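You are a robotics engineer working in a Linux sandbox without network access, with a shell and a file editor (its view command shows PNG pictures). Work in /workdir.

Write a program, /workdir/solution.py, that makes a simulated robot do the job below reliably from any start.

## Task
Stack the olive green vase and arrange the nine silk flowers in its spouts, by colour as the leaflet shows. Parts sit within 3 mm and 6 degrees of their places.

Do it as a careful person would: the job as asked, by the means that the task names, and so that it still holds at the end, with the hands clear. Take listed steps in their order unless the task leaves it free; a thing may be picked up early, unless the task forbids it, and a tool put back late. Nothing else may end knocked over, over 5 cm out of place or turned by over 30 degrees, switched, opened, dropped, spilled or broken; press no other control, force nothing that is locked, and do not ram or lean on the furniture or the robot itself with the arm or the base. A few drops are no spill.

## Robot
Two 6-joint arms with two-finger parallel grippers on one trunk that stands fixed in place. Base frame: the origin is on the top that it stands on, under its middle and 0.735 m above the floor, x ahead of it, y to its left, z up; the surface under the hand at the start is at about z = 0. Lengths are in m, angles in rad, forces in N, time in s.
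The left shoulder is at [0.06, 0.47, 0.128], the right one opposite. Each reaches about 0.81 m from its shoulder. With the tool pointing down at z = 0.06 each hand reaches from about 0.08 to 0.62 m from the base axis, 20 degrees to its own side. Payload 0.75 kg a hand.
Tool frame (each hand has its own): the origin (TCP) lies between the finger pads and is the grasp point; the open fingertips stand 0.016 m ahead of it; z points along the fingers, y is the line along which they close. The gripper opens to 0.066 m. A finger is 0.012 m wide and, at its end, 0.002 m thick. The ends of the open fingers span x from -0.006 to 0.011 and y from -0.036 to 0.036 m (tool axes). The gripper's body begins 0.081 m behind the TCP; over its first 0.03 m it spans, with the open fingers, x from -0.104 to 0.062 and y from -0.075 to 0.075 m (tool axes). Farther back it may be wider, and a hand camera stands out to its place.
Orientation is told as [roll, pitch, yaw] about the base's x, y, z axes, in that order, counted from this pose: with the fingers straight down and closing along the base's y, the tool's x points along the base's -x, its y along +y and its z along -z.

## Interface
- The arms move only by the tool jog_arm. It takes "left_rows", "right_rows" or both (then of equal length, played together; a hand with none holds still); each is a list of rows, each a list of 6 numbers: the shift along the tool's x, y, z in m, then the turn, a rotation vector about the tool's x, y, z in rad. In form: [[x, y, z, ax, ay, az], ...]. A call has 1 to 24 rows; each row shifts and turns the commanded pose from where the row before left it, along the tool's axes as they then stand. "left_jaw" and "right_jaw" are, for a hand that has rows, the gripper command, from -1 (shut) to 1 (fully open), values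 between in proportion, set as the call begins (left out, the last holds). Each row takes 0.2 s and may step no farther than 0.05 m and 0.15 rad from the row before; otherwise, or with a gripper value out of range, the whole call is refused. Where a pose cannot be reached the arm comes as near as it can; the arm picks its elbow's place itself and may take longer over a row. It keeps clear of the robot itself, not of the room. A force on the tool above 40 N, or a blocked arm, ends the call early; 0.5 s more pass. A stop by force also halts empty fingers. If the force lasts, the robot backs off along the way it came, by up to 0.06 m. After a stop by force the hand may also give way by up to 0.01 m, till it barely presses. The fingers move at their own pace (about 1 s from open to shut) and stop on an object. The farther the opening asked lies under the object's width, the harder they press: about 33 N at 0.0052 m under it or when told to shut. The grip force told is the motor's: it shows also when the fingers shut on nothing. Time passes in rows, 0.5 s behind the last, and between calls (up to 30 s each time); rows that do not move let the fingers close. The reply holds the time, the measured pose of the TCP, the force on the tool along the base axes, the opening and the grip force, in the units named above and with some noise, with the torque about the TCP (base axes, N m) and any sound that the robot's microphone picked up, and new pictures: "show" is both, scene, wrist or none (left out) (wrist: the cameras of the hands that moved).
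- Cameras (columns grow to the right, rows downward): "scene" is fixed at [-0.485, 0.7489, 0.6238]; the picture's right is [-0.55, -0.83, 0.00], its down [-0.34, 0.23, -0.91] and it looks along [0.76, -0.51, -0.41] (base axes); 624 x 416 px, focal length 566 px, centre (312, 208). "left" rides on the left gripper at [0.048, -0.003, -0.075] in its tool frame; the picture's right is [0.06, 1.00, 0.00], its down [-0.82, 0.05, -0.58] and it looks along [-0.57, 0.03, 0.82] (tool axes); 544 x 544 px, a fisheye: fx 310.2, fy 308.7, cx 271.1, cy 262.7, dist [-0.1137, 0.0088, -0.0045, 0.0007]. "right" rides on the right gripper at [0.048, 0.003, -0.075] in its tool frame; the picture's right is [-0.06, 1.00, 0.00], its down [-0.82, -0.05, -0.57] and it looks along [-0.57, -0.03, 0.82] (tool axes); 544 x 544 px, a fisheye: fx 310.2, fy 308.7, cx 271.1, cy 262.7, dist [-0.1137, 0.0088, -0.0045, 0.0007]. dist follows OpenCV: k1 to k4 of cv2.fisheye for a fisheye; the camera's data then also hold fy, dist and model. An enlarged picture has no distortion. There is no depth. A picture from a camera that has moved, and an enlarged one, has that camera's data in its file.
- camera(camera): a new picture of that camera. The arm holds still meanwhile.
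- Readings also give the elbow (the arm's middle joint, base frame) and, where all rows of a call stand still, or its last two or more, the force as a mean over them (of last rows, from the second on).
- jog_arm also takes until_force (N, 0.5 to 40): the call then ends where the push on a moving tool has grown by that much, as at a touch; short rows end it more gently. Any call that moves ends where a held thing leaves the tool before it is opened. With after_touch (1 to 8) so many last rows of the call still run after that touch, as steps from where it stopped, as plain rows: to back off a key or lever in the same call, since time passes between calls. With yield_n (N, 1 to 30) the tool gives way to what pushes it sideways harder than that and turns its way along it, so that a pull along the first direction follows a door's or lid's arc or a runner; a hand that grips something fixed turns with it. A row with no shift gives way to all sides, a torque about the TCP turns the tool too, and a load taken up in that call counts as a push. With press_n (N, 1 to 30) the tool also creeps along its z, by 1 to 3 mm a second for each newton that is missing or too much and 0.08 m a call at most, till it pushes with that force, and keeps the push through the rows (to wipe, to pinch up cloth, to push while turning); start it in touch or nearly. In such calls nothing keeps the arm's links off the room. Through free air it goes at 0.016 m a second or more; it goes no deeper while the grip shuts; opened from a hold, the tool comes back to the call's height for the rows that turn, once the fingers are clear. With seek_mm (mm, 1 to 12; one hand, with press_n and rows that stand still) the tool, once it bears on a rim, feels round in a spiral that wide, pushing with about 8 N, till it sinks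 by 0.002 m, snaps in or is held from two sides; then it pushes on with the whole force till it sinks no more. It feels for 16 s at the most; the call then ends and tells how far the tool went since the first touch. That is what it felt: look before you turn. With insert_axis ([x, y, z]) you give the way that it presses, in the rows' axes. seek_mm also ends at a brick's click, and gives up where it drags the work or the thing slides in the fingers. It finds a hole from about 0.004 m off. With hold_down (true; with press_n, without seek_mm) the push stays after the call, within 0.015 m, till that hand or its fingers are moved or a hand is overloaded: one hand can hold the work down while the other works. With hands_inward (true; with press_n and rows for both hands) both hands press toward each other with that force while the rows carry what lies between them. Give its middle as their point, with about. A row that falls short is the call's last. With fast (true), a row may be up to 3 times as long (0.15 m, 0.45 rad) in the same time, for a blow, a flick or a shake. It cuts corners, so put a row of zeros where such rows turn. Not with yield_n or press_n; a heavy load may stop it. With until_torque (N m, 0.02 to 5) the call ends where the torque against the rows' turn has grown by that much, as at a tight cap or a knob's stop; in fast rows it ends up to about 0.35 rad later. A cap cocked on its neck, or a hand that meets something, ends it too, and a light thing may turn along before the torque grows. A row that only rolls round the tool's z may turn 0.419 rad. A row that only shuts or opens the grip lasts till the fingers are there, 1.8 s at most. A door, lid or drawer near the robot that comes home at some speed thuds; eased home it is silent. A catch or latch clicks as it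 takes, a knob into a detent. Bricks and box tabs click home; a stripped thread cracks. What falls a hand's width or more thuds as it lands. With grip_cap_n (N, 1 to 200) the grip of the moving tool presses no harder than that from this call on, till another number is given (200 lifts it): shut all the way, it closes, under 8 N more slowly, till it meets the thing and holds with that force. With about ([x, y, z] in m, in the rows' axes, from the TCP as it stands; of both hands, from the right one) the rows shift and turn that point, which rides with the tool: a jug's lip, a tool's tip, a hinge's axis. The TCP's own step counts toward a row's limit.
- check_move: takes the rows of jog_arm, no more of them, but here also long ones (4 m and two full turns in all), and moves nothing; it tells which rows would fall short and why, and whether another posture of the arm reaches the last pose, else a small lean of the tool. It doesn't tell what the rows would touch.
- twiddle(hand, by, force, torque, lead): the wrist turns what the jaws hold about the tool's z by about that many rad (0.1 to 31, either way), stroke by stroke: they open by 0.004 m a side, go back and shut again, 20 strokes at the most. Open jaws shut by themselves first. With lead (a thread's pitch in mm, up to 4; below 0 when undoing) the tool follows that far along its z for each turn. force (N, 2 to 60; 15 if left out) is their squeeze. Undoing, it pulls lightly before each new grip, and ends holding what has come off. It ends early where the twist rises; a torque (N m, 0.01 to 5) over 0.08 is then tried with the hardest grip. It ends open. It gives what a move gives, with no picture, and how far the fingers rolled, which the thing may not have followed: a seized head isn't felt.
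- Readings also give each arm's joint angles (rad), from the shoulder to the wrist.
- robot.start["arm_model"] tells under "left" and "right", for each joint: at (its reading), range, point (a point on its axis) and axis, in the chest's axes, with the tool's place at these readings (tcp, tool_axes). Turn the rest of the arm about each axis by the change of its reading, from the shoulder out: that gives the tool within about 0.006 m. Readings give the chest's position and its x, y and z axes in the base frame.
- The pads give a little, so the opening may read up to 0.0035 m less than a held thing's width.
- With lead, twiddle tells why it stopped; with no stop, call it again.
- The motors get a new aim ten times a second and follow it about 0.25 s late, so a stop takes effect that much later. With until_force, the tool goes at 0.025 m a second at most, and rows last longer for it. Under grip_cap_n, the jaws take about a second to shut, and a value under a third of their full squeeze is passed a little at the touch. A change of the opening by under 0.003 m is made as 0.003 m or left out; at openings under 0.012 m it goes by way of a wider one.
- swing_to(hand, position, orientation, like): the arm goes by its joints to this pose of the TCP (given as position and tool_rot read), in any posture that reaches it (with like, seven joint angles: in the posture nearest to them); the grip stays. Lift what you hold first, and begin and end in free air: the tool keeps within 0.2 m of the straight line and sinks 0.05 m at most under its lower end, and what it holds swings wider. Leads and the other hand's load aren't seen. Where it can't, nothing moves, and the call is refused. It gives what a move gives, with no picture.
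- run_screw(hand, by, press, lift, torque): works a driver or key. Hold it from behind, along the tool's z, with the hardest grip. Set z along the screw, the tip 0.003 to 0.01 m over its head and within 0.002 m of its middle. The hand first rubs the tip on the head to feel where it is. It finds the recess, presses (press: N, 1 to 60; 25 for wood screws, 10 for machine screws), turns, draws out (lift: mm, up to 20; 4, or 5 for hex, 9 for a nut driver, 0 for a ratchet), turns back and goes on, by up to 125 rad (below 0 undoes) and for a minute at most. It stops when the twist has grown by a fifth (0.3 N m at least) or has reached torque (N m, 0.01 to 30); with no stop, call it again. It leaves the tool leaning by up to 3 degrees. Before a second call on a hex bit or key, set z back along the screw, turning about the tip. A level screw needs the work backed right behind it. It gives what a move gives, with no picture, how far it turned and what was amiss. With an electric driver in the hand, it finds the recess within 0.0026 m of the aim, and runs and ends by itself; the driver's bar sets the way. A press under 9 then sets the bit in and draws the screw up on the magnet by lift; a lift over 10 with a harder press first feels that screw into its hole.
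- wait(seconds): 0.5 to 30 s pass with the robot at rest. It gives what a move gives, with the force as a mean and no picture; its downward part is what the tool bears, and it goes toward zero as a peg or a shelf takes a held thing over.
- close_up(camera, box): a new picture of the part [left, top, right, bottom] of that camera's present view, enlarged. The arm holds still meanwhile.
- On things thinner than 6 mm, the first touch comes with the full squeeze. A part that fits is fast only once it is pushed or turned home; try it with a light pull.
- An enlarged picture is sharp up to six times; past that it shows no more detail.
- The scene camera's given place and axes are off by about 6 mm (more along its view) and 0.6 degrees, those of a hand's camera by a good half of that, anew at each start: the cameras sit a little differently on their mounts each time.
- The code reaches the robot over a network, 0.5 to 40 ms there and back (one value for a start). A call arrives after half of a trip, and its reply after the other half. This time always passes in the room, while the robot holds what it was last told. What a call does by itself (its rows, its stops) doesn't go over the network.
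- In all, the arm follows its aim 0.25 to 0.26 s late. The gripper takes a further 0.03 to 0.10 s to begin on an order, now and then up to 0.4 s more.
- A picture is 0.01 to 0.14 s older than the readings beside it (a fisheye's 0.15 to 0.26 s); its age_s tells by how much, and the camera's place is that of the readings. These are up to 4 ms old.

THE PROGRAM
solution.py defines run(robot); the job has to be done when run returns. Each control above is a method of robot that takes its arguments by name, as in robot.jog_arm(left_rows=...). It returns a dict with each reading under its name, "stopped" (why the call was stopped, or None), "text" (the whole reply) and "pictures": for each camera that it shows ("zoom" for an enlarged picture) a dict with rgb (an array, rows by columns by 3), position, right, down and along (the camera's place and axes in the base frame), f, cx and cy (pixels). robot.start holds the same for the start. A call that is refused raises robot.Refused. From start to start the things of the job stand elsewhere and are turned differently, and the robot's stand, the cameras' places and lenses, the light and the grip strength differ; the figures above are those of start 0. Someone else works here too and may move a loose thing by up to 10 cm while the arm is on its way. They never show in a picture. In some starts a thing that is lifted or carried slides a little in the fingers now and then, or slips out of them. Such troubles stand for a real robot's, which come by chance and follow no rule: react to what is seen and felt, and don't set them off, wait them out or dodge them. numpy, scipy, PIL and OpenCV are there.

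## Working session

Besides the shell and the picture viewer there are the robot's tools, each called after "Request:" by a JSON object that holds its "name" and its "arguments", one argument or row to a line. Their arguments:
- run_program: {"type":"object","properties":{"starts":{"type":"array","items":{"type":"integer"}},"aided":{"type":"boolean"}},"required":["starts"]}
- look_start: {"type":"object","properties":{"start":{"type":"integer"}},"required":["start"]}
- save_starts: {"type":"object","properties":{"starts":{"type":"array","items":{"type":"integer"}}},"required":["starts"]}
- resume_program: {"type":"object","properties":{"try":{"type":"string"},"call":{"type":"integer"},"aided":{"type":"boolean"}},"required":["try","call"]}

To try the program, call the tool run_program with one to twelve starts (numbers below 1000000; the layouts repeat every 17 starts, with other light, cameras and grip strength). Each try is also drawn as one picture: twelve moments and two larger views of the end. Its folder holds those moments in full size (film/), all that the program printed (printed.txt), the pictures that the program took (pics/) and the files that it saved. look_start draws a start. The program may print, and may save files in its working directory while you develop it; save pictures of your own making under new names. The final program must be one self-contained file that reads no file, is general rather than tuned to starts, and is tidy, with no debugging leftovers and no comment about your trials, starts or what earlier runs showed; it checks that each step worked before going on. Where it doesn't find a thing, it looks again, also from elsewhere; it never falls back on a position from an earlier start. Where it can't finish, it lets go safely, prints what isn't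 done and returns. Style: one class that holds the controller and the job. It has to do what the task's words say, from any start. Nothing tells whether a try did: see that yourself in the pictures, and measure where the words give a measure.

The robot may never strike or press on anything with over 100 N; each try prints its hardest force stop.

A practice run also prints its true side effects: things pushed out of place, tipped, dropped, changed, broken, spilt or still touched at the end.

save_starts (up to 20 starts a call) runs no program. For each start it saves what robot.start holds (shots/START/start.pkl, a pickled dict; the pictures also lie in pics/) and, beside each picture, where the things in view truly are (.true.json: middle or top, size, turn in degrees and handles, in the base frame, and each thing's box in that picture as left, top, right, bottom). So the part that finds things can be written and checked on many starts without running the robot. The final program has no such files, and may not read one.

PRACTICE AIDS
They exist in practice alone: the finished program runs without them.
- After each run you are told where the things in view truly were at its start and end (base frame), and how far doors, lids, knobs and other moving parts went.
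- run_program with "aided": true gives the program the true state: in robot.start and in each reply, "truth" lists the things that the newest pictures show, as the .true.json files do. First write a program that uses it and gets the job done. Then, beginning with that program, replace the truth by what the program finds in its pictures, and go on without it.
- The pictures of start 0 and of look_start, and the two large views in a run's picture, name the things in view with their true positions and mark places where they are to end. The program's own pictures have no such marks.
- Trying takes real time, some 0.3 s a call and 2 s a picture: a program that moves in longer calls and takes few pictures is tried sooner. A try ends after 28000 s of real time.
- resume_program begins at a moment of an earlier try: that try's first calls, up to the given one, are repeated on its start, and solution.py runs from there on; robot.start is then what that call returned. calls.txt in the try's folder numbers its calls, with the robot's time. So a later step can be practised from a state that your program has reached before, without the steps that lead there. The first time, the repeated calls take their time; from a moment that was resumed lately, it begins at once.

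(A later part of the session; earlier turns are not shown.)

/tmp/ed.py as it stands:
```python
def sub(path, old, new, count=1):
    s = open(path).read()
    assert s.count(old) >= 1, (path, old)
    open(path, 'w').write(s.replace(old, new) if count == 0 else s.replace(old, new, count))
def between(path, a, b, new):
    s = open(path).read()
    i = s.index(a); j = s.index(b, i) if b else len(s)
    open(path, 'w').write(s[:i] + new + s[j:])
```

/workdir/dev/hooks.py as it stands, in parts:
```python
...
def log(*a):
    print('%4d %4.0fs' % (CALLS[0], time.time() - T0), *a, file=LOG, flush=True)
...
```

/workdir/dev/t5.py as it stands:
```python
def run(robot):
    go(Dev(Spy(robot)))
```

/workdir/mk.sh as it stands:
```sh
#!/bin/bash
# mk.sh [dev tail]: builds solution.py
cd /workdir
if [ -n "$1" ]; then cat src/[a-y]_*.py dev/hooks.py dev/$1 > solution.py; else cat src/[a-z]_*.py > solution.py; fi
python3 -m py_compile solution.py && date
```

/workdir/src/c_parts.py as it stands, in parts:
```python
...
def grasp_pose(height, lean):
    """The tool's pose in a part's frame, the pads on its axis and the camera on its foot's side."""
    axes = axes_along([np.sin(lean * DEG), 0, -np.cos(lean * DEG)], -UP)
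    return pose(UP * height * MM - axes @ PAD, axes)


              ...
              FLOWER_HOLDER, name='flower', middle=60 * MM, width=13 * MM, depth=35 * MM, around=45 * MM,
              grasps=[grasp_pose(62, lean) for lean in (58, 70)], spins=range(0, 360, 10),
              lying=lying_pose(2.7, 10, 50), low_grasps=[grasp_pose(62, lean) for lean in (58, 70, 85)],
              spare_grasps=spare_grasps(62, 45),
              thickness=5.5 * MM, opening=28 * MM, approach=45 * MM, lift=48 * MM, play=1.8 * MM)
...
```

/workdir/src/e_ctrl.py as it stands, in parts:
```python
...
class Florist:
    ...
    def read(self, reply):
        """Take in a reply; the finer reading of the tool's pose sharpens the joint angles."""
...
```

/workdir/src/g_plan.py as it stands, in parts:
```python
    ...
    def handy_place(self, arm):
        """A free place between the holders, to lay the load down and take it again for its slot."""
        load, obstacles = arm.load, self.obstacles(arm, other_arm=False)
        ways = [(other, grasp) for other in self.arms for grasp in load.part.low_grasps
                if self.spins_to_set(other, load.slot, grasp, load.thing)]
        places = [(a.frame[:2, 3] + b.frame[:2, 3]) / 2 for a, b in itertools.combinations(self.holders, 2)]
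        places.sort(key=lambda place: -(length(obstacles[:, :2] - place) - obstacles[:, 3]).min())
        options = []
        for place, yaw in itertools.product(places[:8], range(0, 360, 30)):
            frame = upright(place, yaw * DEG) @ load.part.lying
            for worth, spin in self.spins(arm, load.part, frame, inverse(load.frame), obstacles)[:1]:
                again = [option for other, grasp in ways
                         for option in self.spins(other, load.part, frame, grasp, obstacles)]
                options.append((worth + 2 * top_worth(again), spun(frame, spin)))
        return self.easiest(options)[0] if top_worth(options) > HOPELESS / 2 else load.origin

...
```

```bash
cd /workdir && python3 - <<'E'
exec(open('/workdir/dev/ed.py').read())
sub('src/c_parts.py', "grasps=[grasp_pose(62, lean) for lean in (58, 70)], spins", "grasps=[grasp_pose(62, 58)], spins")
sub('src/c_parts.py', "low_grasps=[grasp_pose(62, lean) for lean in (58, 70, 85)],\n              spare_grasps", "low_grasps=[grasp_pose(62, 58)],\n              spare_grasps")
sub('src/g_plan.py', "places[:8]", "places[:14]")
E
python3 dev/p20.py; (OMP_NUM_THREADS=1 timeout 500 python3 dev/p20.py 1 > /tmp/a1.txt & OMP_NUM_THREADS=1 timeout 500 python3 dev/p20.py 2 > /tmp/a2.txt; wait); cat /tmp/a1.txt /tmp/a2.txt | grep -v "'OK', \[\('L', \)\?.\])"
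```

```text
4 left orange [  0.    0.  153.1] [396.9 141.2  12.6] lean 110 1.0s
  lay [396.6 104.4  12.7] [-0.  -1.   0.2] 4.8s
4 right orange [  0.    0.  153.1] [396.6 104.4  12.7] lean 58 1.0s
5 right white [-21.4 -21.4 116.7] [ 457.6 -295.5   10. ] lean 58 0.7s
5 left white [ 21.4  21.4 116.7] [245.  290.4  10. ] lean 58 0.5s
5 left white [-21.4  21.4 116.7] [152.4 268.8  10. ] lean 58 0.4s
5 right white [ 21.4 -21.4 116.7] [ 455.5 -199.3   10. ] lean 58 0.1s
6 left orange [-41.7  41.7  65.2] [368.6 220.5  10. ] lean 58 0.7s
6 left yellow [41.7 41.7 65.2] [276.1 200.6  10. ] lean 58 0.5s
6 right yellow [-41.7 -41.7  65.2] [ 358.5 -226.3   10. ] lean 58 0.3s
6 right orange [ 41.7 -41.7  65.2] [ 292.6 -331.6   10. ] lean 58 0.2s
('OK', ['L', 4, 5, 5, 5, 5, 6, 6, 6, 6])
178 flower [ 359.2 -300.3] -110 ('OK', [5, 5, 5, 'L', 5])
222 flower [215.3 302.3] -73 ('FAIL', ['L', 'L', 'L'])
447 flower [211.4  39.9] -160 ('FAIL', [6])
95 vase neck [ 280.7 -141.5] 160 ('FAIL', [6, 6, 6, 6, 5, 5, 5, 5])
178 flower [ 484.1 -215. ] 88 ('FAIL', [5, 5, 5, 6, 6, 6, 6])
355 flower [315.2 190.1] 95 ('FAIL', [6, 6, 6])
222 flower [253.7 251.9] -22 ('OK', [5, 5, 6, 6, 5, 6, 6])
490 flower [ 281.4 -307.8] 21 ('FAIL', [])
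```

```bash
cd /workdir && ./mk.sh t5.py && rm -rf src_035 && cp -r src src_035 && df -h /workdir | tail -1 && du -sh runs/031_start36
```

```text
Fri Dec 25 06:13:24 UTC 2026
/dev/vda        252G  4.6G   77G   6% /
105M	runs/031_start36
```

Request:
{"name": "run_program", "arguments": {
  "starts": [40,41,42,43,44,45,46,47,48,49,50,51]
}}

```text
start 40: the program ran to its end; ended at 787 s after 583 calls; force stops 0; side effects: none; picture: runs/035_start40/film.png
truly, at the start (base frame, m): vase tier middle [0.186, 0.137, 0.057], turned -78.0 degrees; vase neck middle [0.254, -0.206, 0.047], turned -78.0 degrees; silk marigold middle [0.344, 0.309, 0.067], turned -78.0 degrees; silk marigold middle [0.362, -0.229, 0.067], turned -78.0 degrees; silk marigold middle [0.292, -0.336, 0.067], turned -78.0 degrees; silk marigold middle [0.281, 0.198, 0.067], turned -78.0 degrees; silk daisy middle [0.458, -0.301, 0.067], turned -78.0 degrees; silk daisy middle [0.158, 0.269, 0.067], turned -78.0 degrees; silk daisy middle [0.251, 0.289, 0.067], turned -78.0 degrees; silk daisy middle [0.458, -0.205, 0.067], turned -78.0 degrees; silk marigold middle [0.373, 0.218, 0.067], turned -78.0 degrees; spouted vase middle [0.252, -0.028, 0.059], turned -78.0 degrees; flower kit board middle [0.335, -0.01, 0.02], turned -78.0 degrees; leaflet middle [0.558, 0.421, 0.133], turned -82.0 degrees
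truly, at the end (base frame, m): vase tier middle [0.252, -0.027, 0.115], turned -79.0 degrees; vase neck middle [0.252, -0.027, 0.161], turned -25.0 degrees; silk marigold middle [0.25, -0.025, 0.221], turned -48.0 degrees; silk marigold middle [0.2, -0.108, 0.12], turned -58.0 degrees; silk marigold middle [0.333, -0.078, 0.121], turned -126.0 degrees; silk marigold middle [0.304, 0.053, 0.12], turned -169.0 degrees; silk daisy middle [0.299, -0.059, 0.179], turned -105.0 degrees; silk daisy middle [0.284, 0.02, 0.179], turned -64.0 degrees; silk daisy middle [0.205, 0.005, 0.179], turned -93.0 degrees; silk daisy middle [0.221, -0.074, 0.179], turned 175.0 degrees; silk marigold middle [0.172, 0.025, 0.12], turned -74.0 degrees; leaflet middle [0.558, 0.421, 0.133], turned -82.0 degrees; spouted vase middle [0.252, -0.028, 0.059], turned -78.0 degrees; colour fan deck middle [0.25, -0.625, 0.009], turned -4.0 degrees; flower kit board middle [0.335, -0.01, 0.02], turned -78.0 degrees
Setback: the vase tier may have shifted in the fingers
Setback: the left arm stopped in row 1 (left hand): the held thing left the tool; the commanded pose is now the measured one
The vase is stacked and the nine flowers are arranged.

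start 41: the program ran to its end; ended at 798 s after 585 calls; force stops 0; side effects: none; picture: runs/035_start41/film.png
truly, at the start (base frame, m): vase tier middle [0.186, 0.137, 0.057], turned -78.0 degrees; vase neck middle [0.254, -0.206, 0.047], turned -78.0 degrees; silk marigold middle [0.344, 0.309, 0.067], turned -78.0 degrees; silk marigold middle [0.362, -0.229, 0.067], turned -78.0 degrees; silk marigold middle [0.292, -0.336, 0.067], turned -78.0 degrees; silk marigold middle [0.281, 0.198, 0.067], turned -78.0 degrees; silk daisy middle [0.458, -0.301, 0.067], turned -78.0 degrees; silk daisy middle [0.158, 0.269, 0.067], turned -78.0 degrees; silk daisy middle [0.251, 0.289, 0.067], turned -78.0 degrees; silk daisy middle [0.458, -0.205, 0.067], turned -78.0 degrees; silk marigold middle [0.373, 0.218, 0.067], turned -78.0 degrees; spouted vase middle [0.252, -0.028, 0.059], turned -78.0 degrees; flower kit board middle [0.335, -0.01, 0.02], turned -78.0 degrees
truly, at the end (base frame, m): vase tier middle [0.253, -0.027, 0.115], turned -78.0 degrees; vase neck middle [0.253, -0.028, 0.161], turned -33.0 degrees; silk marigold middle [0.254, -0.031, 0.221], turned -110.0 degrees; silk marigold middle [0.2, -0.108, 0.121], turned -54.0 degrees; silk marigold middle [0.333, -0.078, 0.121], turned -131.0 degrees; silk marigold middle [0.304, 0.053, 0.121], turned -152.0 degrees; silk daisy middle [0.3, -0.058, 0.179], turned -105.0 degrees; silk daisy middle [0.205, 0.004, 0.179], turned 159.0 degrees; silk daisy middle [0.284, 0.02, 0.179], turned -89.0 degrees; silk daisy middle [0.222, -0.075, 0.179], turned 177.0 degrees; silk marigold middle [0.172, 0.024, 0.12], turned -114.0 degrees; spouted vase middle [0.252, -0.028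, 0.059], turned -78.0 degrees; colour fan deck middle [0.25, -0.625, 0.009], turned -4.0 degrees; leaflet middle [0.569, 0.507, 0.133], turned -86.0 degrees; flower kit board middle [0.335, -0.01, 0.02], turned -78.0 degrees
The vase is stacked and the nine flowers are arranged.

start 42: the program ran to its end; ended at 753 s after 559 calls; force stops 0; side effects: none; picture: runs/035_start42/film.png
truly, at the start (base frame, m): vase tier middle [0.186, 0.137, 0.057], turned -78.0 degrees; vase neck middle [0.254, -0.206, 0.047], turned -78.0 degrees; silk marigold middle [0.344, 0.309, 0.067], turned -78.0 degrees; silk marigold middle [0.362, -0.229, 0.067], turned -78.0 degrees; silk marigold middle [0.292, -0.336, 0.067], turned -78.0 degrees; silk marigold middle [0.281, 0.198, 0.067], turned -78.0 degrees; silk daisy middle [0.458, -0.301, 0.067], turned -78.0 degrees; silk daisy middle [0.158, 0.269, 0.067], turned -78.0 degrees; silk daisy middle [0.251, 0.289, 0.067], turned -78.0 degrees; silk daisy middle [0.458, -0.205, 0.067], turned -78.0 degrees; silk marigold middle [0.373, 0.218, 0.067], turned -78.0 degrees; spouted vase middle [0.252, -0.028, 0.059], turned -78.0 degrees; flower kit board middle [0.335, -0.01, 0.02], turned -78.0 degrees; leaflet middle [0.567, 0.457, 0.133], turned -86.0 degrees
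truly, at the end (base frame, m): vase tier middle [0.253, -0.027, 0.115], turned -79.0 degrees; vase neck middle [0.253, -0.027, 0.161], turned -34.0 degrees; silk marigold middle [0.255, -0.025, 0.221], turned -109.0 degrees; silk marigold middle [0.2, -0.108, 0.12], turned -49.0 degrees; silk marigold middle [0.333, -0.079, 0.121], turned -128.0 degrees; silk marigold middle [0.305, 0.052, 0.12], turned -165.0 degrees; silk daisy middle [0.3, -0.059, 0.179], turned -103.0 degrees; silk daisy middle [0.285, 0.02, 0.179], turned -65.0 degrees; silk daisy middle [0.206, 0.005, 0.179], turned -94.0 degrees; silk daisy middle [0.221, -0.074, 0.179], turned 178.0 degrees; silk marigold middle [0.172, 0.025, 0.12], turned -131.0 degrees; spouted vase middle [0.252, -0.028, 0.059], turned -78.0 degrees; leaflet middle [0.567, 0.457, 0.133], turned -86.0 degrees; colour fan deck middle [0.25, -0.625, 0.009], turned -4.0 degrees; flower kit board middle [0.335, -0.01, 0.02], turned -78.0 degrees
The vase is stacked and the nine flowers are arranged.

start 43: the program ran to its end; ended at 764 s after 572 calls; force stops 0; side effects: none; picture: runs/035_start43/film.png
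truly, at the start (base frame, m): vase tier middle [0.186, 0.137, 0.057], turned -78.0 degrees; vase neck middle [0.254, -0.206, 0.047], turned -78.0 degrees; silk marigold middle [0.344, 0.309, 0.067], turned -78.0 degrees; silk marigold middle [0.362, -0.229, 0.067], turned -78.0 degrees; silk marigold middle [0.292, -0.336, 0.067], turned -78.0 degrees; silk marigold middle [0.281, 0.198, 0.067], turned -78.0 degrees; silk daisy middle [0.458, -0.301, 0.067], turned -78.0 degrees; silk daisy middle [0.158, 0.269, 0.067], turned -78.0 degrees; silk daisy middle [0.251, 0.289, 0.067], turned -78.0 degrees; silk daisy middle [0.458, -0.205, 0.067], turned -78.0 degrees; silk marigold middle [0.373, 0.218, 0.067], turned -78.0 degrees; spouted vase middle [0.252, -0.028, 0.059], turned -78.0 degrees; flower kit board middle [0.335, -0.01, 0.02], turned -78.0 degrees; leaflet middle [0.54, 0.512, 0.133], turned -75.0 degrees
truly, at the end (base frame, m): vase tier middle [0.253, -0.028, 0.115], turned -78.0 degrees; vase neck middle [0.253, -0.028, 0.161], turned -33.0 degrees; silk marigold middle [0.255, -0.026, 0.221], turned -110.0 degrees; silk marigold middle [0.2, -0.108, 0.121], turned -55.0 degrees; silk marigold middle [0.333, -0.079, 0.121], turned -125.0 degrees; silk marigold middle [0.304, 0.052, 0.121], turned -176.0 degrees; silk daisy middle [0.301, -0.059, 0.179], turned -113.0 degrees; silk daisy middle [0.284, 0.019, 0.179], turned -64.0 degrees; silk daisy middle [0.205, 0.003, 0.179], turned -93.0 degrees; silk daisy middle [0.222, -0.076, 0.179], turned 179.0 degrees; silk marigold middle [0.172, 0.024, 0.12], turned -76.0 degrees; leaflet middle [0.54, 0.512, 0.133], turned -75.0 degrees; spouted vase middle [0.252, -0.028, 0.059], turned -78.0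 degrees; colour fan deck middle [0.25, -0.625, 0.009], turned -4.0 degrees; flower kit board middle [0.335, -0.01, 0.02], turned -78.0 degrees
The vase is stacked and the nine flowers are arranged.

start 44: the program ran to its end; ended at 874 s after 644 calls; force stops 0; side effects: none; picture: runs/035_start44/film.png
truly, at the start (base frame, m): vase tier middle [0.186, 0.137, 0.057], turned -78.0 degrees; vase neck middle [0.254, -0.206, 0.047], turned -78.0 degrees; silk marigold middle [0.344, 0.309, 0.067], turned -78.0 degrees; silk marigold middle [0.362, -0.229, 0.067], turned -78.0 degrees; silk marigold middle [0.292, -0.336, 0.067], turned -78.0 degrees; silk marigold middle [0.281, 0.198, 0.067], turned -78.0 degrees; silk daisy middle [0.458, -0.301, 0.067], turned -78.0 degrees; silk daisy middle [0.158, 0.269, 0.067], turned -78.0 degrees; silk daisy middle [0.251, 0.289, 0.067], turned -78.0 degrees; silk daisy middle [0.458, -0.205, 0.067], turned -78.0 degrees; silk marigold middle [0.373, 0.218, 0.067], turned -78.0 degrees; spouted vase middle [0.252, -0.028, 0.059], turned -78.0 degrees; flower kit board middle [0.335, -0.01, 0.02], turned -78.0 degrees; leaflet middle [0.599, 0.39, 0.133], turned -91.0 degrees
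truly, at the end (base frame, m): vase tier middle [0.253, -0.027, 0.115], turned -79.0 degrees; vase neck middle [0.252, -0.026, 0.161], turned -33.0 degrees; silk marigold middle [0.25, -0.025, 0.221], turned -97.0 degrees; silk marigold middle [0.2, -0.108, 0.121], turned -51.0 degrees; silk marigold middle [0.332, -0.08, 0.121], turned -124.0 degrees; silk marigold middle [0.304, 0.053, 0.121], turned -151.0 degrees; silk daisy middle [0.3, -0.058, 0.179], turned -103.0 degrees; silk daisy middle [0.284, 0.02, 0.179], turned -64.0 degrees; silk daisy middle [0.205, 0.005, 0.179], turned -107.0 degrees; silk daisy middle [0.221, -0.074, 0.179], turned 177.0 degrees; silk marigold middle [0.172, 0.025, 0.12], turned -132.0 degrees; spouted vase middle [0.252, -0.027, 0.059], turned -78.0 degrees; colour fan deck middle [0.25, -0.625, 0.009], turned -4.0 degrees; leaflet middle [0.599, 0.39, 0.133], turned -91.0 degrees; flower kit board middle [0.335, -0.01, 0.02], turned -78.0 degrees
Setback: the vase neck may have shifted in the fingers
The vase is stacked and the nine flowers are arranged.

start 45: the program ran to its end; ended at 786 s after 573 calls; force stops 0; side effects: none; picture: runs/035_start45/film.png
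truly, at the start (base frame, m): vase tier middle [0.186, 0.137, 0.057], turned -78.0 degrees; vase neck middle [0.254, -0.206, 0.047], turned -78.0 degrees; silk marigold middle [0.344, 0.309, 0.067], turned -78.0 degrees; silk marigold middle [0.362, -0.229, 0.067], turned -78.0 degrees; silk marigold middle [0.292, -0.336, 0.067], turned -78.0 degrees; silk marigold middle [0.281, 0.198, 0.067], turned -78.0 degrees; silk daisy middle [0.458, -0.301, 0.067], turned -78.0 degrees; silk daisy middle [0.158, 0.269, 0.067], turned -78.0 degrees; silk daisy middle [0.251, 0.289, 0.067], turned -78.0 degrees; silk daisy middle [0.458, -0.205, 0.067], turned -78.0 degrees; silk marigold middle [0.373, 0.218, 0.067], turned -78.0 degrees; spouted vase middle [0.252, -0.028, 0.059], turned -78.0 degrees; flower kit board middle [0.335, -0.01, 0.02], turned -78.0 degrees; leaflet middle [0.593, 0.443, 0.133], turned -94.0 degrees
truly, at the end (base frame, m): vase tier middle [0.253, -0.027, 0.115], turned -78.0 degrees; vase neck middle [0.253, -0.026, 0.161], turned -34.0 degrees; silk marigold middle [0.251, -0.028, 0.221], turned -98.0 degrees; silk marigold middle [0.2, -0.108, 0.121], turned -53.0 degrees; silk marigold middle [0.332, -0.08, 0.121], turned -124.0 degrees; silk marigold middle [0.305, 0.053, 0.12], turned -166.0 degrees; silk daisy middle [0.3, -0.058, 0.179], turned -105.0 degrees; silk daisy middle [0.284, 0.021, 0.179], turned -64.0 degrees; silk daisy middle [0.205, 0.004, 0.179], turned -93.0 degrees; silk daisy middle [0.222, -0.074, 0.179], turned -178.0 degrees; silk marigold middle [0.172, 0.025, 0.12], turned -74.0 degrees; spouted vase middle [0.252, -0.028, 0.059], turned -78.0 degrees; colour fan deck middle [0.25, -0.625, 0.009], turned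 -4.0 degrees; leaflet middle [0.593, 0.443, 0.133], turned -94.0 degrees; flower kit board middle [0.335, -0.01, 0.02], turned -78.0 degrees
The vase is stacked and the nine flowers are arranged.

start 46: the program ran to its end; ended at 751 s after 551 calls; force stops 0; side effects: none; picture: runs/035_start46/film.png
truly, at the start (base frame, m): vase tier middle [0.186, 0.137, 0.057], turned -78.0 degrees; vase neck middle [0.254, -0.206, 0.047], turned -78.0 degrees; silk marigold middle [0.344, 0.309, 0.067], turned -78.0 degrees; silk marigold middle [0.362, -0.229, 0.067], turned -78.0 degrees; silk marigold middle [0.292, -0.336, 0.067], turned -78.0 degrees; silk marigold middle [0.281, 0.198, 0.067], turned -78.0 degrees; silk daisy middle [0.458, -0.301, 0.067], turned -78.0 degrees; silk daisy middle [0.158, 0.269, 0.067], turned -78.0 degrees; silk daisy middle [0.251, 0.289, 0.067], turned -78.0 degrees; silk daisy middle [0.458, -0.205, 0.067], turned -78.0 degrees; silk marigold middle [0.373, 0.218, 0.067], turned -78.0 degrees; spouted vase middle [0.252, -0.028, 0.059], turned -78.0 degrees; flower kit board middle [0.335, -0.01, 0.02], turned -78.0 degrees; leaflet middle [0.545, 0.496, 0.133], turned -75.0 degrees
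truly, at the end (base frame, m): vase tier middle [0.252, -0.027, 0.115], turned -79.0 degrees; vase neck middle [0.252, -0.027, 0.161], turned -34.0 degrees; silk marigold middle [0.254, -0.024, 0.221], turned -113.0 degrees; silk marigold middle [0.2, -0.107, 0.121], turned -61.0 degrees; silk marigold middle [0.332, -0.08, 0.121], turned -124.0 degrees; silk marigold middle [0.304, 0.053, 0.121], turned -168.0 degrees; silk daisy middle [0.299, -0.059, 0.179], turned -114.0 degrees; silk daisy middle [0.284, 0.02, 0.179], turned -65.0 degrees; silk daisy middle [0.205, 0.005, 0.179], turned -95.0 degrees; silk daisy middle [0.221, -0.074, 0.179], turned 177.0 degrees; silk marigold middle [0.172, 0.025, 0.12], turned -65.0 degrees; leaflet middle [0.545, 0.496, 0.133], turned -75.0 degrees; spouted vase middle [0.252, -0.027, 0.059], turned -78.0 degrees; colour fan deck middle [0.25, -0.625, 0.009], turned -4.0 degrees; flower kit board middle [0.335, -0.01, 0.02], turned -78.0 degrees
The vase is stacked and the nine flowers are arranged.

start 47: the program ran to its end; ended at 806 s after 601 calls; force stops 0; side effects: none; picture: runs/035_start47/film.png
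truly, at the start (base frame, m): vase tier middle [0.186, 0.137, 0.057], turned -78.0 degrees; vase neck middle [0.254, -0.206, 0.047], turned -78.0 degrees; silk marigold middle [0.344, 0.309, 0.067], turned -78.0 degrees; silk marigold middle [0.362, -0.229, 0.067], turned -78.0 degrees; silk marigold middle [0.292, -0.336, 0.067], turned -78.0 degrees; silk marigold middle [0.281, 0.198, 0.067], turned -78.0 degrees; silk daisy middle [0.458, -0.301, 0.067], turned -78.0 degrees; silk daisy middle [0.158, 0.269, 0.067], turned -78.0 degrees; silk daisy middle [0.251, 0.289, 0.067], turned -78.0 degrees; silk daisy middle [0.458, -0.205, 0.067], turned -78.0 degrees; silk marigold middle [0.373, 0.218, 0.067], turned -78.0 degrees; spouted vase middle [0.252, -0.028, 0.059], turned -78.0 degrees; flower kit board middle [0.335, -0.01, 0.02], turned -78.0 degrees; leaflet middle [0.564, 0.457, 0.133], turned -84.0 degrees
truly, at the end (base frame, m): vase tier middle [0.253, -0.028, 0.115], turned -78.0 degrees; vase neck middle [0.253, -0.027, 0.161], turned -33.0 degrees; silk marigold middle [0.253, -0.025, 0.221], turned -98.0 degrees; silk marigold middle [0.2, -0.108, 0.12], turned -56.0 degrees; silk marigold middle [0.333, -0.079, 0.121], turned -125.0 degrees; silk marigold middle [0.305, 0.053, 0.12], turned -84.0 degrees; silk daisy middle [0.301, -0.059, 0.179], turned -113.0 degrees; silk daisy middle [0.284, 0.02, 0.179], turned 162.0 degrees; silk daisy middle [0.205, 0.003, 0.179], turned -108.0 degrees; silk daisy middle [0.222, -0.075, 0.179], turned -174.0 degrees; silk marigold middle [0.172, 0.025, 0.121], turned -63.0 degrees; spouted vase middle [0.252, -0.028, 0.059], turned -78.0 degrees; leaflet middle [0.564, 0.457, 0.133], turned -84.0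 degrees; colour fan deck middle [0.25, -0.625, 0.009], turned -4.0 degrees; flower kit board middle [0.335, -0.01, 0.02], turned -78.0 degrees
Setback: the vase tier may have shifted in the fingers
The vase is stacked and the nine flowers are arranged.

start 48: the program ran to its end; ended at 772 s after 582 calls; force stops 0; side effects: none; picture: runs/035_start48/film.png
truly, at the start (base frame, m): vase tier middle [0.186, 0.137, 0.057], turned -78.0 degrees; vase neck middle [0.254, -0.206, 0.047], turned -78.0 degrees; silk marigold middle [0.344, 0.309, 0.067], turned -78.0 degrees; silk marigold middle [0.362, -0.229, 0.067], turned -78.0 degrees; silk marigold middle [0.292, -0.336, 0.067], turned -78.0 degrees; silk marigold middle [0.281, 0.198, 0.067], turned -78.0 degrees; silk daisy middle [0.458, -0.301, 0.067], turned -78.0 degrees; silk daisy middle [0.158, 0.269, 0.067], turned -78.0 degrees; silk daisy middle [0.251, 0.289, 0.067], turned -78.0 degrees; silk daisy middle [0.458, -0.205, 0.067], turned -78.0 degrees; silk marigold middle [0.373, 0.218, 0.067], turned -78.0 degrees; spouted vase middle [0.252, -0.028, 0.059], turned -78.0 degrees; flower kit board middle [0.335, -0.01, 0.02], turned -78.0 degrees; leaflet middle [0.594, 0.407, 0.133], turned -92.0 degrees
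truly, at the end (base frame, m): vase tier middle [0.253, -0.028, 0.115], turned -78.0 degrees; vase neck middle [0.253, -0.027, 0.161], turned -33.0 degrees; silk marigold middle [0.255, -0.029, 0.221], turned -110.0 degrees; silk marigold middle [0.2, -0.108, 0.121], turned -50.0 degrees; silk marigold middle [0.333, -0.078, 0.121], turned -122.0 degrees; silk marigold middle [0.305, 0.053, 0.12], turned -164.0 degrees; silk daisy middle [0.3, -0.059, 0.179], turned -103.0 degrees; silk daisy middle [0.284, 0.02, 0.179], turned -63.0 degrees; silk daisy middle [0.205, 0.003, 0.179], turned -93.0 degrees; silk daisy middle [0.222, -0.075, 0.179], turned 177.0 degrees; silk marigold middle [0.172, 0.024, 0.12], turned -114.0 degrees; spouted vase middle [0.252, -0.028, 0.059], turned -78.0 degrees; leaflet middle [0.594, 0.407, 0.133], turned -92.0 degrees; colour fan deck middle [0.25, -0.625, 0.009], turned -4.0 degrees
The vase is stacked and the nine flowers are arranged.

start 49: the program ran to its end; ended at 814 s after 581 calls; force stops 0; side effects: none; picture: runs/035_start49/film.png
truly, at the start (base frame, m): vase tier middle [0.186, 0.137, 0.057], turned -78.0 degrees; vase neck middle [0.254, -0.206, 0.047], turned -78.0 degrees; silk marigold middle [0.344, 0.309, 0.067], turned -78.0 degrees; silk marigold middle [0.362, -0.229, 0.067], turned -78.0 degrees; silk marigold middle [0.292, -0.336, 0.067], turned -78.0 degrees; silk marigold middle [0.281, 0.198, 0.067], turned -78.0 degrees; silk daisy middle [0.458, -0.301, 0.067], turned -78.0 degrees; silk daisy middle [0.158, 0.269, 0.067], turned -78.0 degrees; silk daisy middle [0.251, 0.289, 0.067], turned -78.0 degrees; silk daisy middle [0.458, -0.205, 0.067], turned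 -78.0 degrees; silk marigold middle [0.373, 0.218, 0.067], turned -78.0 degrees; spouted vase middle [0.252, -0.028, 0.059], turned -78.0 degrees; flower kit board middle [0.335, -0.01, 0.02], turned -78.0 degrees; leaflet middle [0.572, 0.449, 0.133], turned -86.0 degrees
truly, at the end (base frame, m): vase tier middle [0.253, -0.027, 0.115], turned -78.0 degrees; vase neck middle [0.253, -0.027, 0.161], turned -33.0 degrees; silk marigold middle [0.252, -0.024, 0.221], turned -98.0 degrees; silk marigold middle [0.2, -0.108, 0.12], turned -45.0 degrees; silk marigold middle [0.333, -0.078, 0.121], turned -130.0 degrees; silk marigold middle [0.304, 0.053, 0.12], turned -164.0 degrees; silk daisy middle [0.3, -0.058, 0.179], turned -105.0 degrees; silk daisy middle [0.284, 0.02, 0.179], turned 165.0 degrees; silk daisy middle [0.205, 0.004, 0.179], turned -106.0 degrees; silk daisy middle [0.222, -0.075, 0.179], turned -173.0 degrees; silk marigold middle [0.172, 0.025, 0.12], turned -132.0 degrees; spouted vase middle [0.252, -0.027, 0.059], turned -78.0 degrees; leaflet middle [0.572, 0.449, 0.133], turned -86.0 degrees; colour fan deck middle [0.25, -0.625, 0.009], turned -4.0 degrees; flower kit board middle [0.335, -0.01, 0.02], turned -78.0 degrees
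Setback: the flower may have shifted in the fingers
The vase is stacked and the nine flowers are arranged.

start 50: the program ran to its end; ended at 802 s after 571 calls; force stops 0; side effects: none; picture: runs/035_start50/film.png
truly, at the start (base frame, m): vase tier middle [0.186, 0.137, 0.057], turned -78.0 degrees; vase neck middle [0.254, -0.206, 0.047], turned -78.0 degrees; silk marigold middle [0.344, 0.309, 0.067], turned -78.0 degrees; silk marigold middle [0.362, -0.229, 0.067], turned -78.0 degrees; silk marigold middle [0.292, -0.336, 0.067], turned -78.0 degrees; silk marigold middle [0.281, 0.198, 0.067], turned -78.0 degrees; silk daisy middle [0.458, -0.301, 0.067], turned -78.0 degrees; silk daisy middle [0.158, 0.269, 0.067], turned -78.0 degrees; silk daisy middle [0.251, 0.289, 0.067], turned -78.0 degrees; silk daisy middle [0.458, -0.205, 0.067], turned -78.0 degrees; silk marigold middle [0.373, 0.218, 0.067], turned -78.0 degrees; spouted vase middle [0.252, -0.028, 0.059], turned -78.0 degrees; flower kit board middle [0.335, -0.01, 0.02], turned -78.0 degrees; leaflet middle [0.566, 0.477, 0.133], turned -85.0 degrees
truly, at the end (base frame, m): vase tier middle [0.253, -0.028, 0.115], turned -78.0 degrees; vase neck middle [0.253, -0.027, 0.161], turned -33.0 degrees; silk marigold middle [0.255, -0.029, 0.221], turned -49.0 degrees; silk marigold middle [0.2, -0.108, 0.12], turned -43.0 degrees; silk marigold middle [0.333, -0.079, 0.121], turned -131.0 degrees; silk marigold middle [0.305, 0.053, 0.121], turned 176.0 degrees; silk daisy middle [0.301, -0.059, 0.179], turned -111.0 degrees; silk daisy middle [0.284, 0.02, 0.179], turned 159.0 degrees; silk daisy middle [0.205, 0.003, 0.179], turned -92.0 degrees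; silk daisy middle [0.222, -0.075, 0.179], turned -173.0 degrees; silk marigold middle [0.172, 0.024, 0.12], turned -73.0 degrees; spouted vase middle [0.252, -0.027, 0.059], turned -78.0 degrees; colour fan deck middle [0.25, -0.625, 0.009], turned -4.0 degrees; leaflet middle [0.566, 0.477, 0.133], turned -85.0 degrees; flower kit board middle [0.335, -0.01, 0.02], turned -78.0 degrees
Setback: the flower may have shifted in the fingers
The vase is stacked and the nine flowers are arranged.

start 51: the program ran to its end; ended at 801 s after 572 calls; force stops 0; side effects: none; picture: runs/035_start51/film.png
truly, at the start (base frame, m): vase tier middle [0.186, 0.137, 0.057], turned -78.0 degrees; vase neck middle [0.254, -0.206, 0.047], turned -78.0 degrees; silk marigold middle [0.344, 0.309, 0.067], turned -78.0 degrees; silk marigold middle [0.362, -0.229, 0.067], turned -78.0 degrees; silk marigold middle [0.292, -0.336, 0.067], turned -78.0 degrees; silk marigold middle [0.281, 0.198, 0.067], turned -78.0 degrees; silk daisy middle [0.458, -0.301, 0.067], turned -78.0 degrees; silk daisy middle [0.158, 0.269, 0.067], turned -78.0 degrees; silk daisy middle [0.251, 0.289, 0.067], turned -78.0 degrees; silk daisy middle [0.458, -0.205, 0.067], turned -78.0 degrees; silk marigold middle [0.373, 0.218, 0.067], turned -78.0 degrees; spouted vase middle [0.252, -0.028, 0.059], turned -78.0 degrees; flower kit board middle [0.335, -0.01, 0.02], turned -78.0 degrees
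truly, at the end (base frame, m): vase tier middle [0.252, -0.027, 0.115], turned -78.0 degrees; vase neck middle [0.252, -0.026, 0.161], turned -33.0 degrees; silk marigold middle [0.253, -0.029, 0.221], turned -109.0 degrees; silk marigold middle [0.2, -0.108, 0.12], turned -43.0 degrees; silk marigold middle [0.333, -0.079, 0.121], turned -130.0 degrees; silk marigold middle [0.304, 0.053, 0.12], turned -166.0 degrees; silk daisy middle [0.3, -0.058, 0.179], turned -108.0 degrees; silk daisy middle [0.284, 0.021, 0.179], turned 159.0 degrees; silk daisy middle [0.205, 0.004, 0.179], turned -93.0 degrees; silk daisy middle [0.222, -0.074, 0.179], turned -177.0 degrees; silk marigold middle [0.172, 0.025, 0.121], turned -124.0 degrees; spouted vase middle [0.252, -0.027, 0.059], turned -78.0 degrees; leaflet middle [0.552, 0.488, 0.133], turned -85.0 degrees; colour fan deck middle [0.25, -0.625, 0.009], turned -4.0 degrees; flower kit board middle [0.335, -0.01, 0.02], turned -78.0 degrees
The vase is stacked and the nine flowers are arranged.
```

```bash
cd /workdir; for s in 40 44 47 49 50; do echo == $s; grep -B2 -A7 "SETBACK" runs/035_start$s/log.txt | cut -c1-170; done
```

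```text
== 40
  61  138s   LOCATE [178.6 136.9   9.1] yaw 12.5 tilt 0.8 0.84/306 
  67  147s   MOVED pad [0.6 0.  0.1] lean 9.8 side 0.2 -> pad [0.6 0.  0.1] lean 9.8 side 0.2 0.21/317 o28.1
  67  147s SETBACK the vase tier may have shifted in the fingers 
  68  148s STOPPED jog_arm stopped in row 1 (left hand): the held thing left the tool; the commanded pose is now the measured one
  69  149s SETBACK the left arm stopped in row 1 (left hand): the held thing left the tool; the commanded pose is now the measured one 
  79  165s   FIND vase tier [177.6 134.5  10. ] yaw 12.7 tilt 0.0 0.89/367
  79  165s SURVEY True or[368, 218] or[337, 309] ye[275, 199] ne[253, -205] wh[451, -299] wh[450, -203] ye[355, -230] or[288, -337] wh[153, 268] wh[245, 289] ti[178, 135]
  79  165s CHOSE 2 left None slot [ 0.   0.  57.7] thing [177.6 134.5  10. ] lean 10 at 63
  81  170s   LOCATE [174.9 135.6   9.8] yaw 12.2 tilt 0.9 0.86/358 
  83  174s   LOCATE [174.8 135.3   9.2] yaw 12.2 tilt 0.9 0.82/428 
  88  179s   LOCATE [174.3 135.1   9.2] yaw 12.3 tilt 0.7 0.84/306 
  94  190s   LOAD pad [0.1 0.  0.2] lean 9.7 side 0.2 -> pad [-0.4  0.2 -0.7] lean 9.8 side 1.1 0.76/340 o31.1
== 44
 168  322s   LOWERED True [ 5.5  0.1 10.5] err [-0.7  0.   1.5] F [-0.1, 3.5, 12.5]
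 172  328s   MOVED pad [0.1 0.  0.7] lean 13.8 side -0.3 -> pad [1.1 0.1 0.7] lean 13.8 side -0.3 0.40/260 o15.9
 172  328s SETBACK the vase neck may have shifted in the fingers 
 178  344s   SHOWN  [404.3 138.8 230.4] yaw 10.0 tilt 60.1
 179  348s   EXAMINED pad [1.1 0.1 0.7] lean 13.8 side -0.3 -> pad [-1.   0.2 -1.9] lean 23.7 side -0.6 0.81/265
 183  361s   LOAD pad [-1.   0.2 -1.9] lean 23.7 side -0.6 -> pad [-0.9  0.2 -2.1] lean 23.5 side -0.1 0.82/268 o15.9
 184  362s   SIGHT [ 0.3 -0.4 40.2] yaw -0.4 tilt 0.5 0.78/743 
 190  370s   SIGHT [ 0.1  0.3 20.6] yaw 0.1 tilt 0.1 0.73/735 
 196  378s   LOWERED True [ 1.8 -0.3 -2.2] err [0. 0. 0.] F [1.0, 1.1, 12.3]
 202  384s   CHECK 3 right 0.9 0.80/768 0.76/105 
== 47
  95  207s   LOWERED True [ 0.8  1.  12.7] err [-0.4 -0.   1. ] F [2.6, -5.4, 13.7]
  99  212s   MOVED pad [-0.4 -0.   0.4] lean 10.0 side 0.4 -> pad [-0.9  0.  -0. ] lean 11.6 side -0.7 0.59/353 o31.1
  99  212s SETBACK the vase tier may have shifted in the fingers 
 103  223s   SHOWN  [ 264.2 -140.3  217.9] yaw -9.3 tilt 52.5
 104  227s   EXAMINED pad [-0.9  0.  -0. ] lean 11.6 side -0.7 -> pad [-0.8  0.   0.1] lean 14.1 side -0.8 0.80/352
 107  237s   LOAD pad [-0.8  0.   0.1] lean 14.1 side -0.8 -> pad [-1.1  0.1  0.4] lean 13.9 side -0.9 0.76/347 o31.1
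 108  240s   SIGHT [ 0.2  0.3 40.9] yaw 0.0 tilt 0.3 0.95/136 
 114  246s   SIGHT [-0.9  0.1 19.6] yaw 0.2 tilt 0.1 0.90/140 
 119  253s   SIGHT [-0.   0.  19.9] yaw -0.1 tilt 0.2 0.91/148 
 126  263s   LOWERED True [ 1.2  0.1 -1.5] err [0. 0. 0.] F [0.3, -2.0, 10.9]
== 49
 391  632s   LOAD pad [ 0.1  0.  -0.8] lean 58.5 side -0.0 -> pad [ 0.5  0.8 -0.7] lean 58.7 side -0.3 1.00/251 o4.9
 395  645s   MOVED pad [ 0.1  0.  -0.8] lean 58.5 side -0.0 -> pad [2.5 0.7 0.7] lean 58.5 side -0.7 1.00/249 o4.9
 395  645s SETBACK the flower may have shifted in the fingers 
 401  664s   SHOWN  [ 215.9 -118.8  289.5] yaw -45.8 tilt 52.8
 402  667s   EXAMINED pad [2.5 0.7 0.7] lean 58.5 side -0.7 -> pad [0.  0.9 3.2] lean 63.3 side -0.3 1.00/259
 408  685s   LOAD pad [0.  0.9 3.2] lean 63.3 side -0.3 -> pad [0.1 0.9 3.2] lean 63.3 side -0.3 1.00/256 o4.9
 409  689s   SIGHT [ 2.5  1.  69.7] yaw -0.1 tilt 1.5 0.76/456 
 413  694s   SIGHT [ 1.3 -0.9 38.9] yaw -0.2 tilt 0.2 0.80/488 
 424  708s   LOWERED True [ 3.5  0.8 -1.2] err [0. 0. 0.] F [0.7, 4.0, 9.1]
 430  714s   CHECK 6 left 0.3 0.84/612 1.00/43 
== 50
 513  799s   LOAD pad [ 0.  0. -0.] lean 57.9 side 0.1 -> pad [-0.5 -0.  -0.2] lean 57.7 side 0.2 1.00/248 o4.8
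 515  807s   MOVED pad [ 0.  0. -0.] lean 57.9 side 0.1 -> pad [-2.3  0.1 -1.5] lean 57.9 side 0.2 0.98/250 o4.6
 515  807s SETBACK the flower may have shifted in the fingers 
 520  822s   SHOWN  [216.6 203.9 297.4] yaw 49.9 tilt 52.2
 521  825s   EXAMINED pad [-2.3  0.1 -1.5] lean 57.9 side 0.2 -> pad [-1.9  0.   0.3] lean 57.1 side 0.1 1.00/250
 526  840s   LOAD pad [-1.9  0.   0.3] lean 57.1 side 0.1 -> pad [-1.7 -0.   0.4] lean 57.1 side 0.1 0.97/248 o4.6
 527  844s   SIGHT [-1.8  3.1 65.5] yaw 0.6 tilt 1.5 0.82/498 
 531  849s   SIGHT [ 0.1 -0.8 41.5] yaw -0.0 tilt 0.3 0.81/574 
 543  859s   LOWERED True [ 2.5 -0.2  0.4] err [0. 0. 0.] F [0.5, -6.1, 7.8]
 549  864s   CHECK 6 right 1.5 0.83/606 1.00/46 
```

```bash
cd /workdir && cat > dev/stat.py <<'E'
import sys, glob, re, numpy as np, pickle
from types import SimpleNamespace
np.set_printoptions(precision=2, suppress=True, linewidth=200)
runs = sorted(sum((glob.glob('/workdir/runs/%s*' % a) for a in sys.argv[1:]), []))
S = {}
def add(k, v, w): S.setdefault(k, []).append((v, w))
for r in runs:
    step = 0; nl = 0; ns = 0
    for l in open(r + '/log.txt'):
        w = r[-7:].replace('start', 's') + ':' + l.split()[0] if l.split() else ''
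        m = [(float(a), int(b)) for a, b in re.findall(r'(\d\.\d\d)/(\d+)', l)]
        kind = {2: 'tier', 3: 'neck'}.get(step, 'flower')
        if 'CHOSE' in l: step = int(l.split()[3]); nl = ns = 0; nlow = 0
        elif 'LOCATE' in l and m: add('locate ' + kind, m[0][0], w)
        elif ' LOAD' in l and m: add('load ' + kind, m[0][0], w)
        elif 'SIGHT' in l and m: add('sight ' + kind, m[0][0], w); add('sightn ' + kind, m[0][1], w); ns += 1
        elif 'LOWERED' in l:
            v = [float(x) for x in re.findall(r'-?\d+\.\d*', l.split('LOWERED')[1])]
            nlow += 1; add('foot ' + kind, v[2], w); add('side ' + kind, np.hypot(*v[:2]), w); add('nsight ' + kind, ns, w); add('F ' + kind, np.linalg.norm(v[6:9]), w); add('nlow', nlow, w)
        elif 'CHECK' in l:
            h = l.split()[5]
            if h not in ('None',): add('check%s' % ('flower' if int(l.split()[3]) > 3 else l.split()[3]), min(float(h), 99), w)
        elif 'CAL' in l: add('calcall', int(l.split()[0]), w); add('mount', min(eval(l[l.rindex('['):])), w)
        elif 'SURVEY' in l: add('surveycall', int(l.split()[0]), w)
for k in sorted(S):
    v = sorted(S[k]); a = np.array([x for x, _ in v])
    print('%-14s n%4d med %6.2f | low' % (k, len(v), np.median(a)), ' '.join('%.2f(%s)' % x for x in v[:3]), '| high', ' '.join('%.2f(%s)' % x for x in v[-3:]))
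E
python3 dev/stat.py 035 031
```

```text
F flower       n 126 med   9.92 | low 6.42(s48:378) 6.54(s50:175) 6.63(s45:312) | high 19.65(s49:513) 22.71(s41:519) 22.93(s51:504)
F neck         n  16 med  12.44 | low 7.50(s41:153) 8.42(s40:154) 8.61(s47:174) | high 13.37(s45:131) 13.96(s42:129) 14.30(s48:157)
F tier         n  18 med  12.06 | low 2.32(s42:82) 6.51(s49:92) 8.66(s51:92) | high 14.63(s41:106) 14.95(s47:95) 16.96(s41:91)
calcall        n  14 med  30.00 | low 29.00(s39:29) 29.00(s42:29) 29.00(s43:29) | high 35.00(s44:35) 36.00(s51:36) 38.00(s41:38)
check2         n  14 med  -0.40 | low -1.30(s43:95) -1.20(s48:122) -0.90(s45:92) | high 0.00(s36:95) 0.10(s49:99) 0.70(s44:102)
check3         n  14 med   1.00 | low -0.10(s41:159) 0.40(s45:137) 0.50(s42:135) | high 1.70(s47:180) 1.80(s36:133) 1.90(s49:141)
checkflower    n 265 med   0.10 | low -1.70(s50:564) -1.40(s42:546) -1.30(s39:556) | high 22.30(s42:553) 99.00(s36:545) 99.00(s50:567)
foot flower    n 126 med  -1.00 | low -2.50(s36:261) -2.30(s41:519) -2.20(s36:216) | high 1.30(s48:555) 1.40(s40:199) 2.00(s50:220)
foot neck      n  16 med  -2.85 | low -3.40(s43:128) -3.30(s39:125) -3.20(s50:128) | high -1.70(s41:153) 10.50(s44:168) 12.10(s44:148)
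foot tier      n  18 med  -0.95 | low -1.50(s47:126) -1.40(s44:95) -1.40(s48:115) | high 11.50(s47:80) 11.90(s48:86) 12.70(s47:95)
load flower    n 251 med   1.00 | low 0.71(s41:317) 0.75(s46:288) 0.83(s39:347) | high 1.00(s51:485) 1.00(s51:527) 1.00(s51:529)
load neck      n  30 med   0.80 | low 0.67(s44:152) 0.73(s50:113) 0.76(s42:107) | high 0.86(s41:134) 0.87(s40:135) 0.87(s51:120)
load tier      n  32 med   0.76 | low 0.64(s36:71) 0.65(s47:84) 0.67(s41:95) | high 0.80(s48:90) 0.81(s39:67) 0.82(s42:69)
locate flower  n 381 med   0.94 | low 0.77(s40:481) 0.83(s39:466) 0.83(s39:470) | high 0.99(s51:328) 1.00(s44:582) 1.00(s48:439)
locate neck    n  42 med   0.76 | low 0.63(s50:102) 0.66(s40:124) 0.67(s49:106) | high 0.81(s43:106) 0.83(s51:103) 0.84(s51:106)
locate tier    n  45 med   0.78 | low 0.69(s44:68) 0.70(s44:63) 0.70(s48:61) | high 0.85(s50:59) 0.86(s40:81) 0.87(s50:52)
mount          n  14 med   0.94 | low 0.82(s44:35) 0.82(s49:34) 0.91(s36:30) | high 0.97(s45:32) 0.97(s50:29) 0.98(s39:29)
nlow           n 160 med   1.00 | low 1.00(s36:127) 1.00(s36:172) 1.00(s36:216) | high 2.00(s48:115) 3.00(s44:196) 3.00(s47:126)
nsight flower  n 126 med   2.00 | low 2.00(s36:172) 2.00(s36:216) 2.00(s36:261) | high 3.00(s46:173) 3.00(s46:395) 3.00(s46:483)
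nsight neck    n  16 med   2.50 | low 2.00(s36:127) 2.00(s39:125) 2.00(s43:128) | high 5.00(s44:148) 8.00(s44:168) 10.00(s44:196)
nsight tier    n  18 med   3.00 | low 2.00(s36:88) 2.00(s39:83) 2.00(s40:111) | high 5.00(s41:106) 7.00(s47:126) 7.00(s48:115)
side flower    n 126 med   1.70 | low 0.41(s40:513) 0.50(s39:363) 0.50(s49:318) | high 3.59(s49:424) 3.91(s41:475) 4.16(s42:265)
side neck      n  16 med   1.46 | low 0.20(s46:123) 0.64(s41:153) 0.72(s40:154) | high 2.31(s48:157) 2.40(s50:128) 5.50(s44:168)
side tier      n  18 med   1.25 | low 0.20(s42:82) 0.81(s49:92) 1.00(s45:85) | high 2.50(s48:115) 5.19(s47:80) 5.32(s48:86)
sight flower   n 259 med   0.80 | low 0.64(s36:386) 0.66(s36:383) 0.67(s40:415) | high 0.91(s44:270) 0.92(s49:170) 0.93(s50:205)
sight neck     n  41 med   0.76 | low 0.70(s48:150) 0.72(s42:122) 0.72(s44:135) | high 0.86(s40:139) 0.87(s47:155) 0.87(s51:121)
sight tier     n  47 med   0.92 | low 0.84(s44:89) 0.86(s45:79) 0.87(s36:81) | high 0.97(s39:71) 0.97(s49:75) 0.97(s50:75)
sightn flower  n 259 med 412.00 | low 52.00(s46:152) 59.00(s50:158) 73.00(s40:185) | high 701.00(s49:502) 705.00(s39:486) 723.00(s43:490)
sightn neck    n  41 med 703.00 | low 558.00(s43:117) 572.00(s49:121) 575.00(s48:145) | high 749.00(s44:164) 749.00(s45:124) 758.00(s40:145)
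sightn tier    n  47 med 136.00 | low 123.00(s51:78) 125.00(s40:98) 125.00(s48:71) | high 148.00(s47:119) 156.00(s42:76) 160.00(s42:70)
surveycall     n  15 med  54.00 | low 50.00(s43:50) 50.00(s50:50) 51.00(s39:51) | high 59.00(s44:59) 60.00(s51:60) 79.00(s40:79)
```

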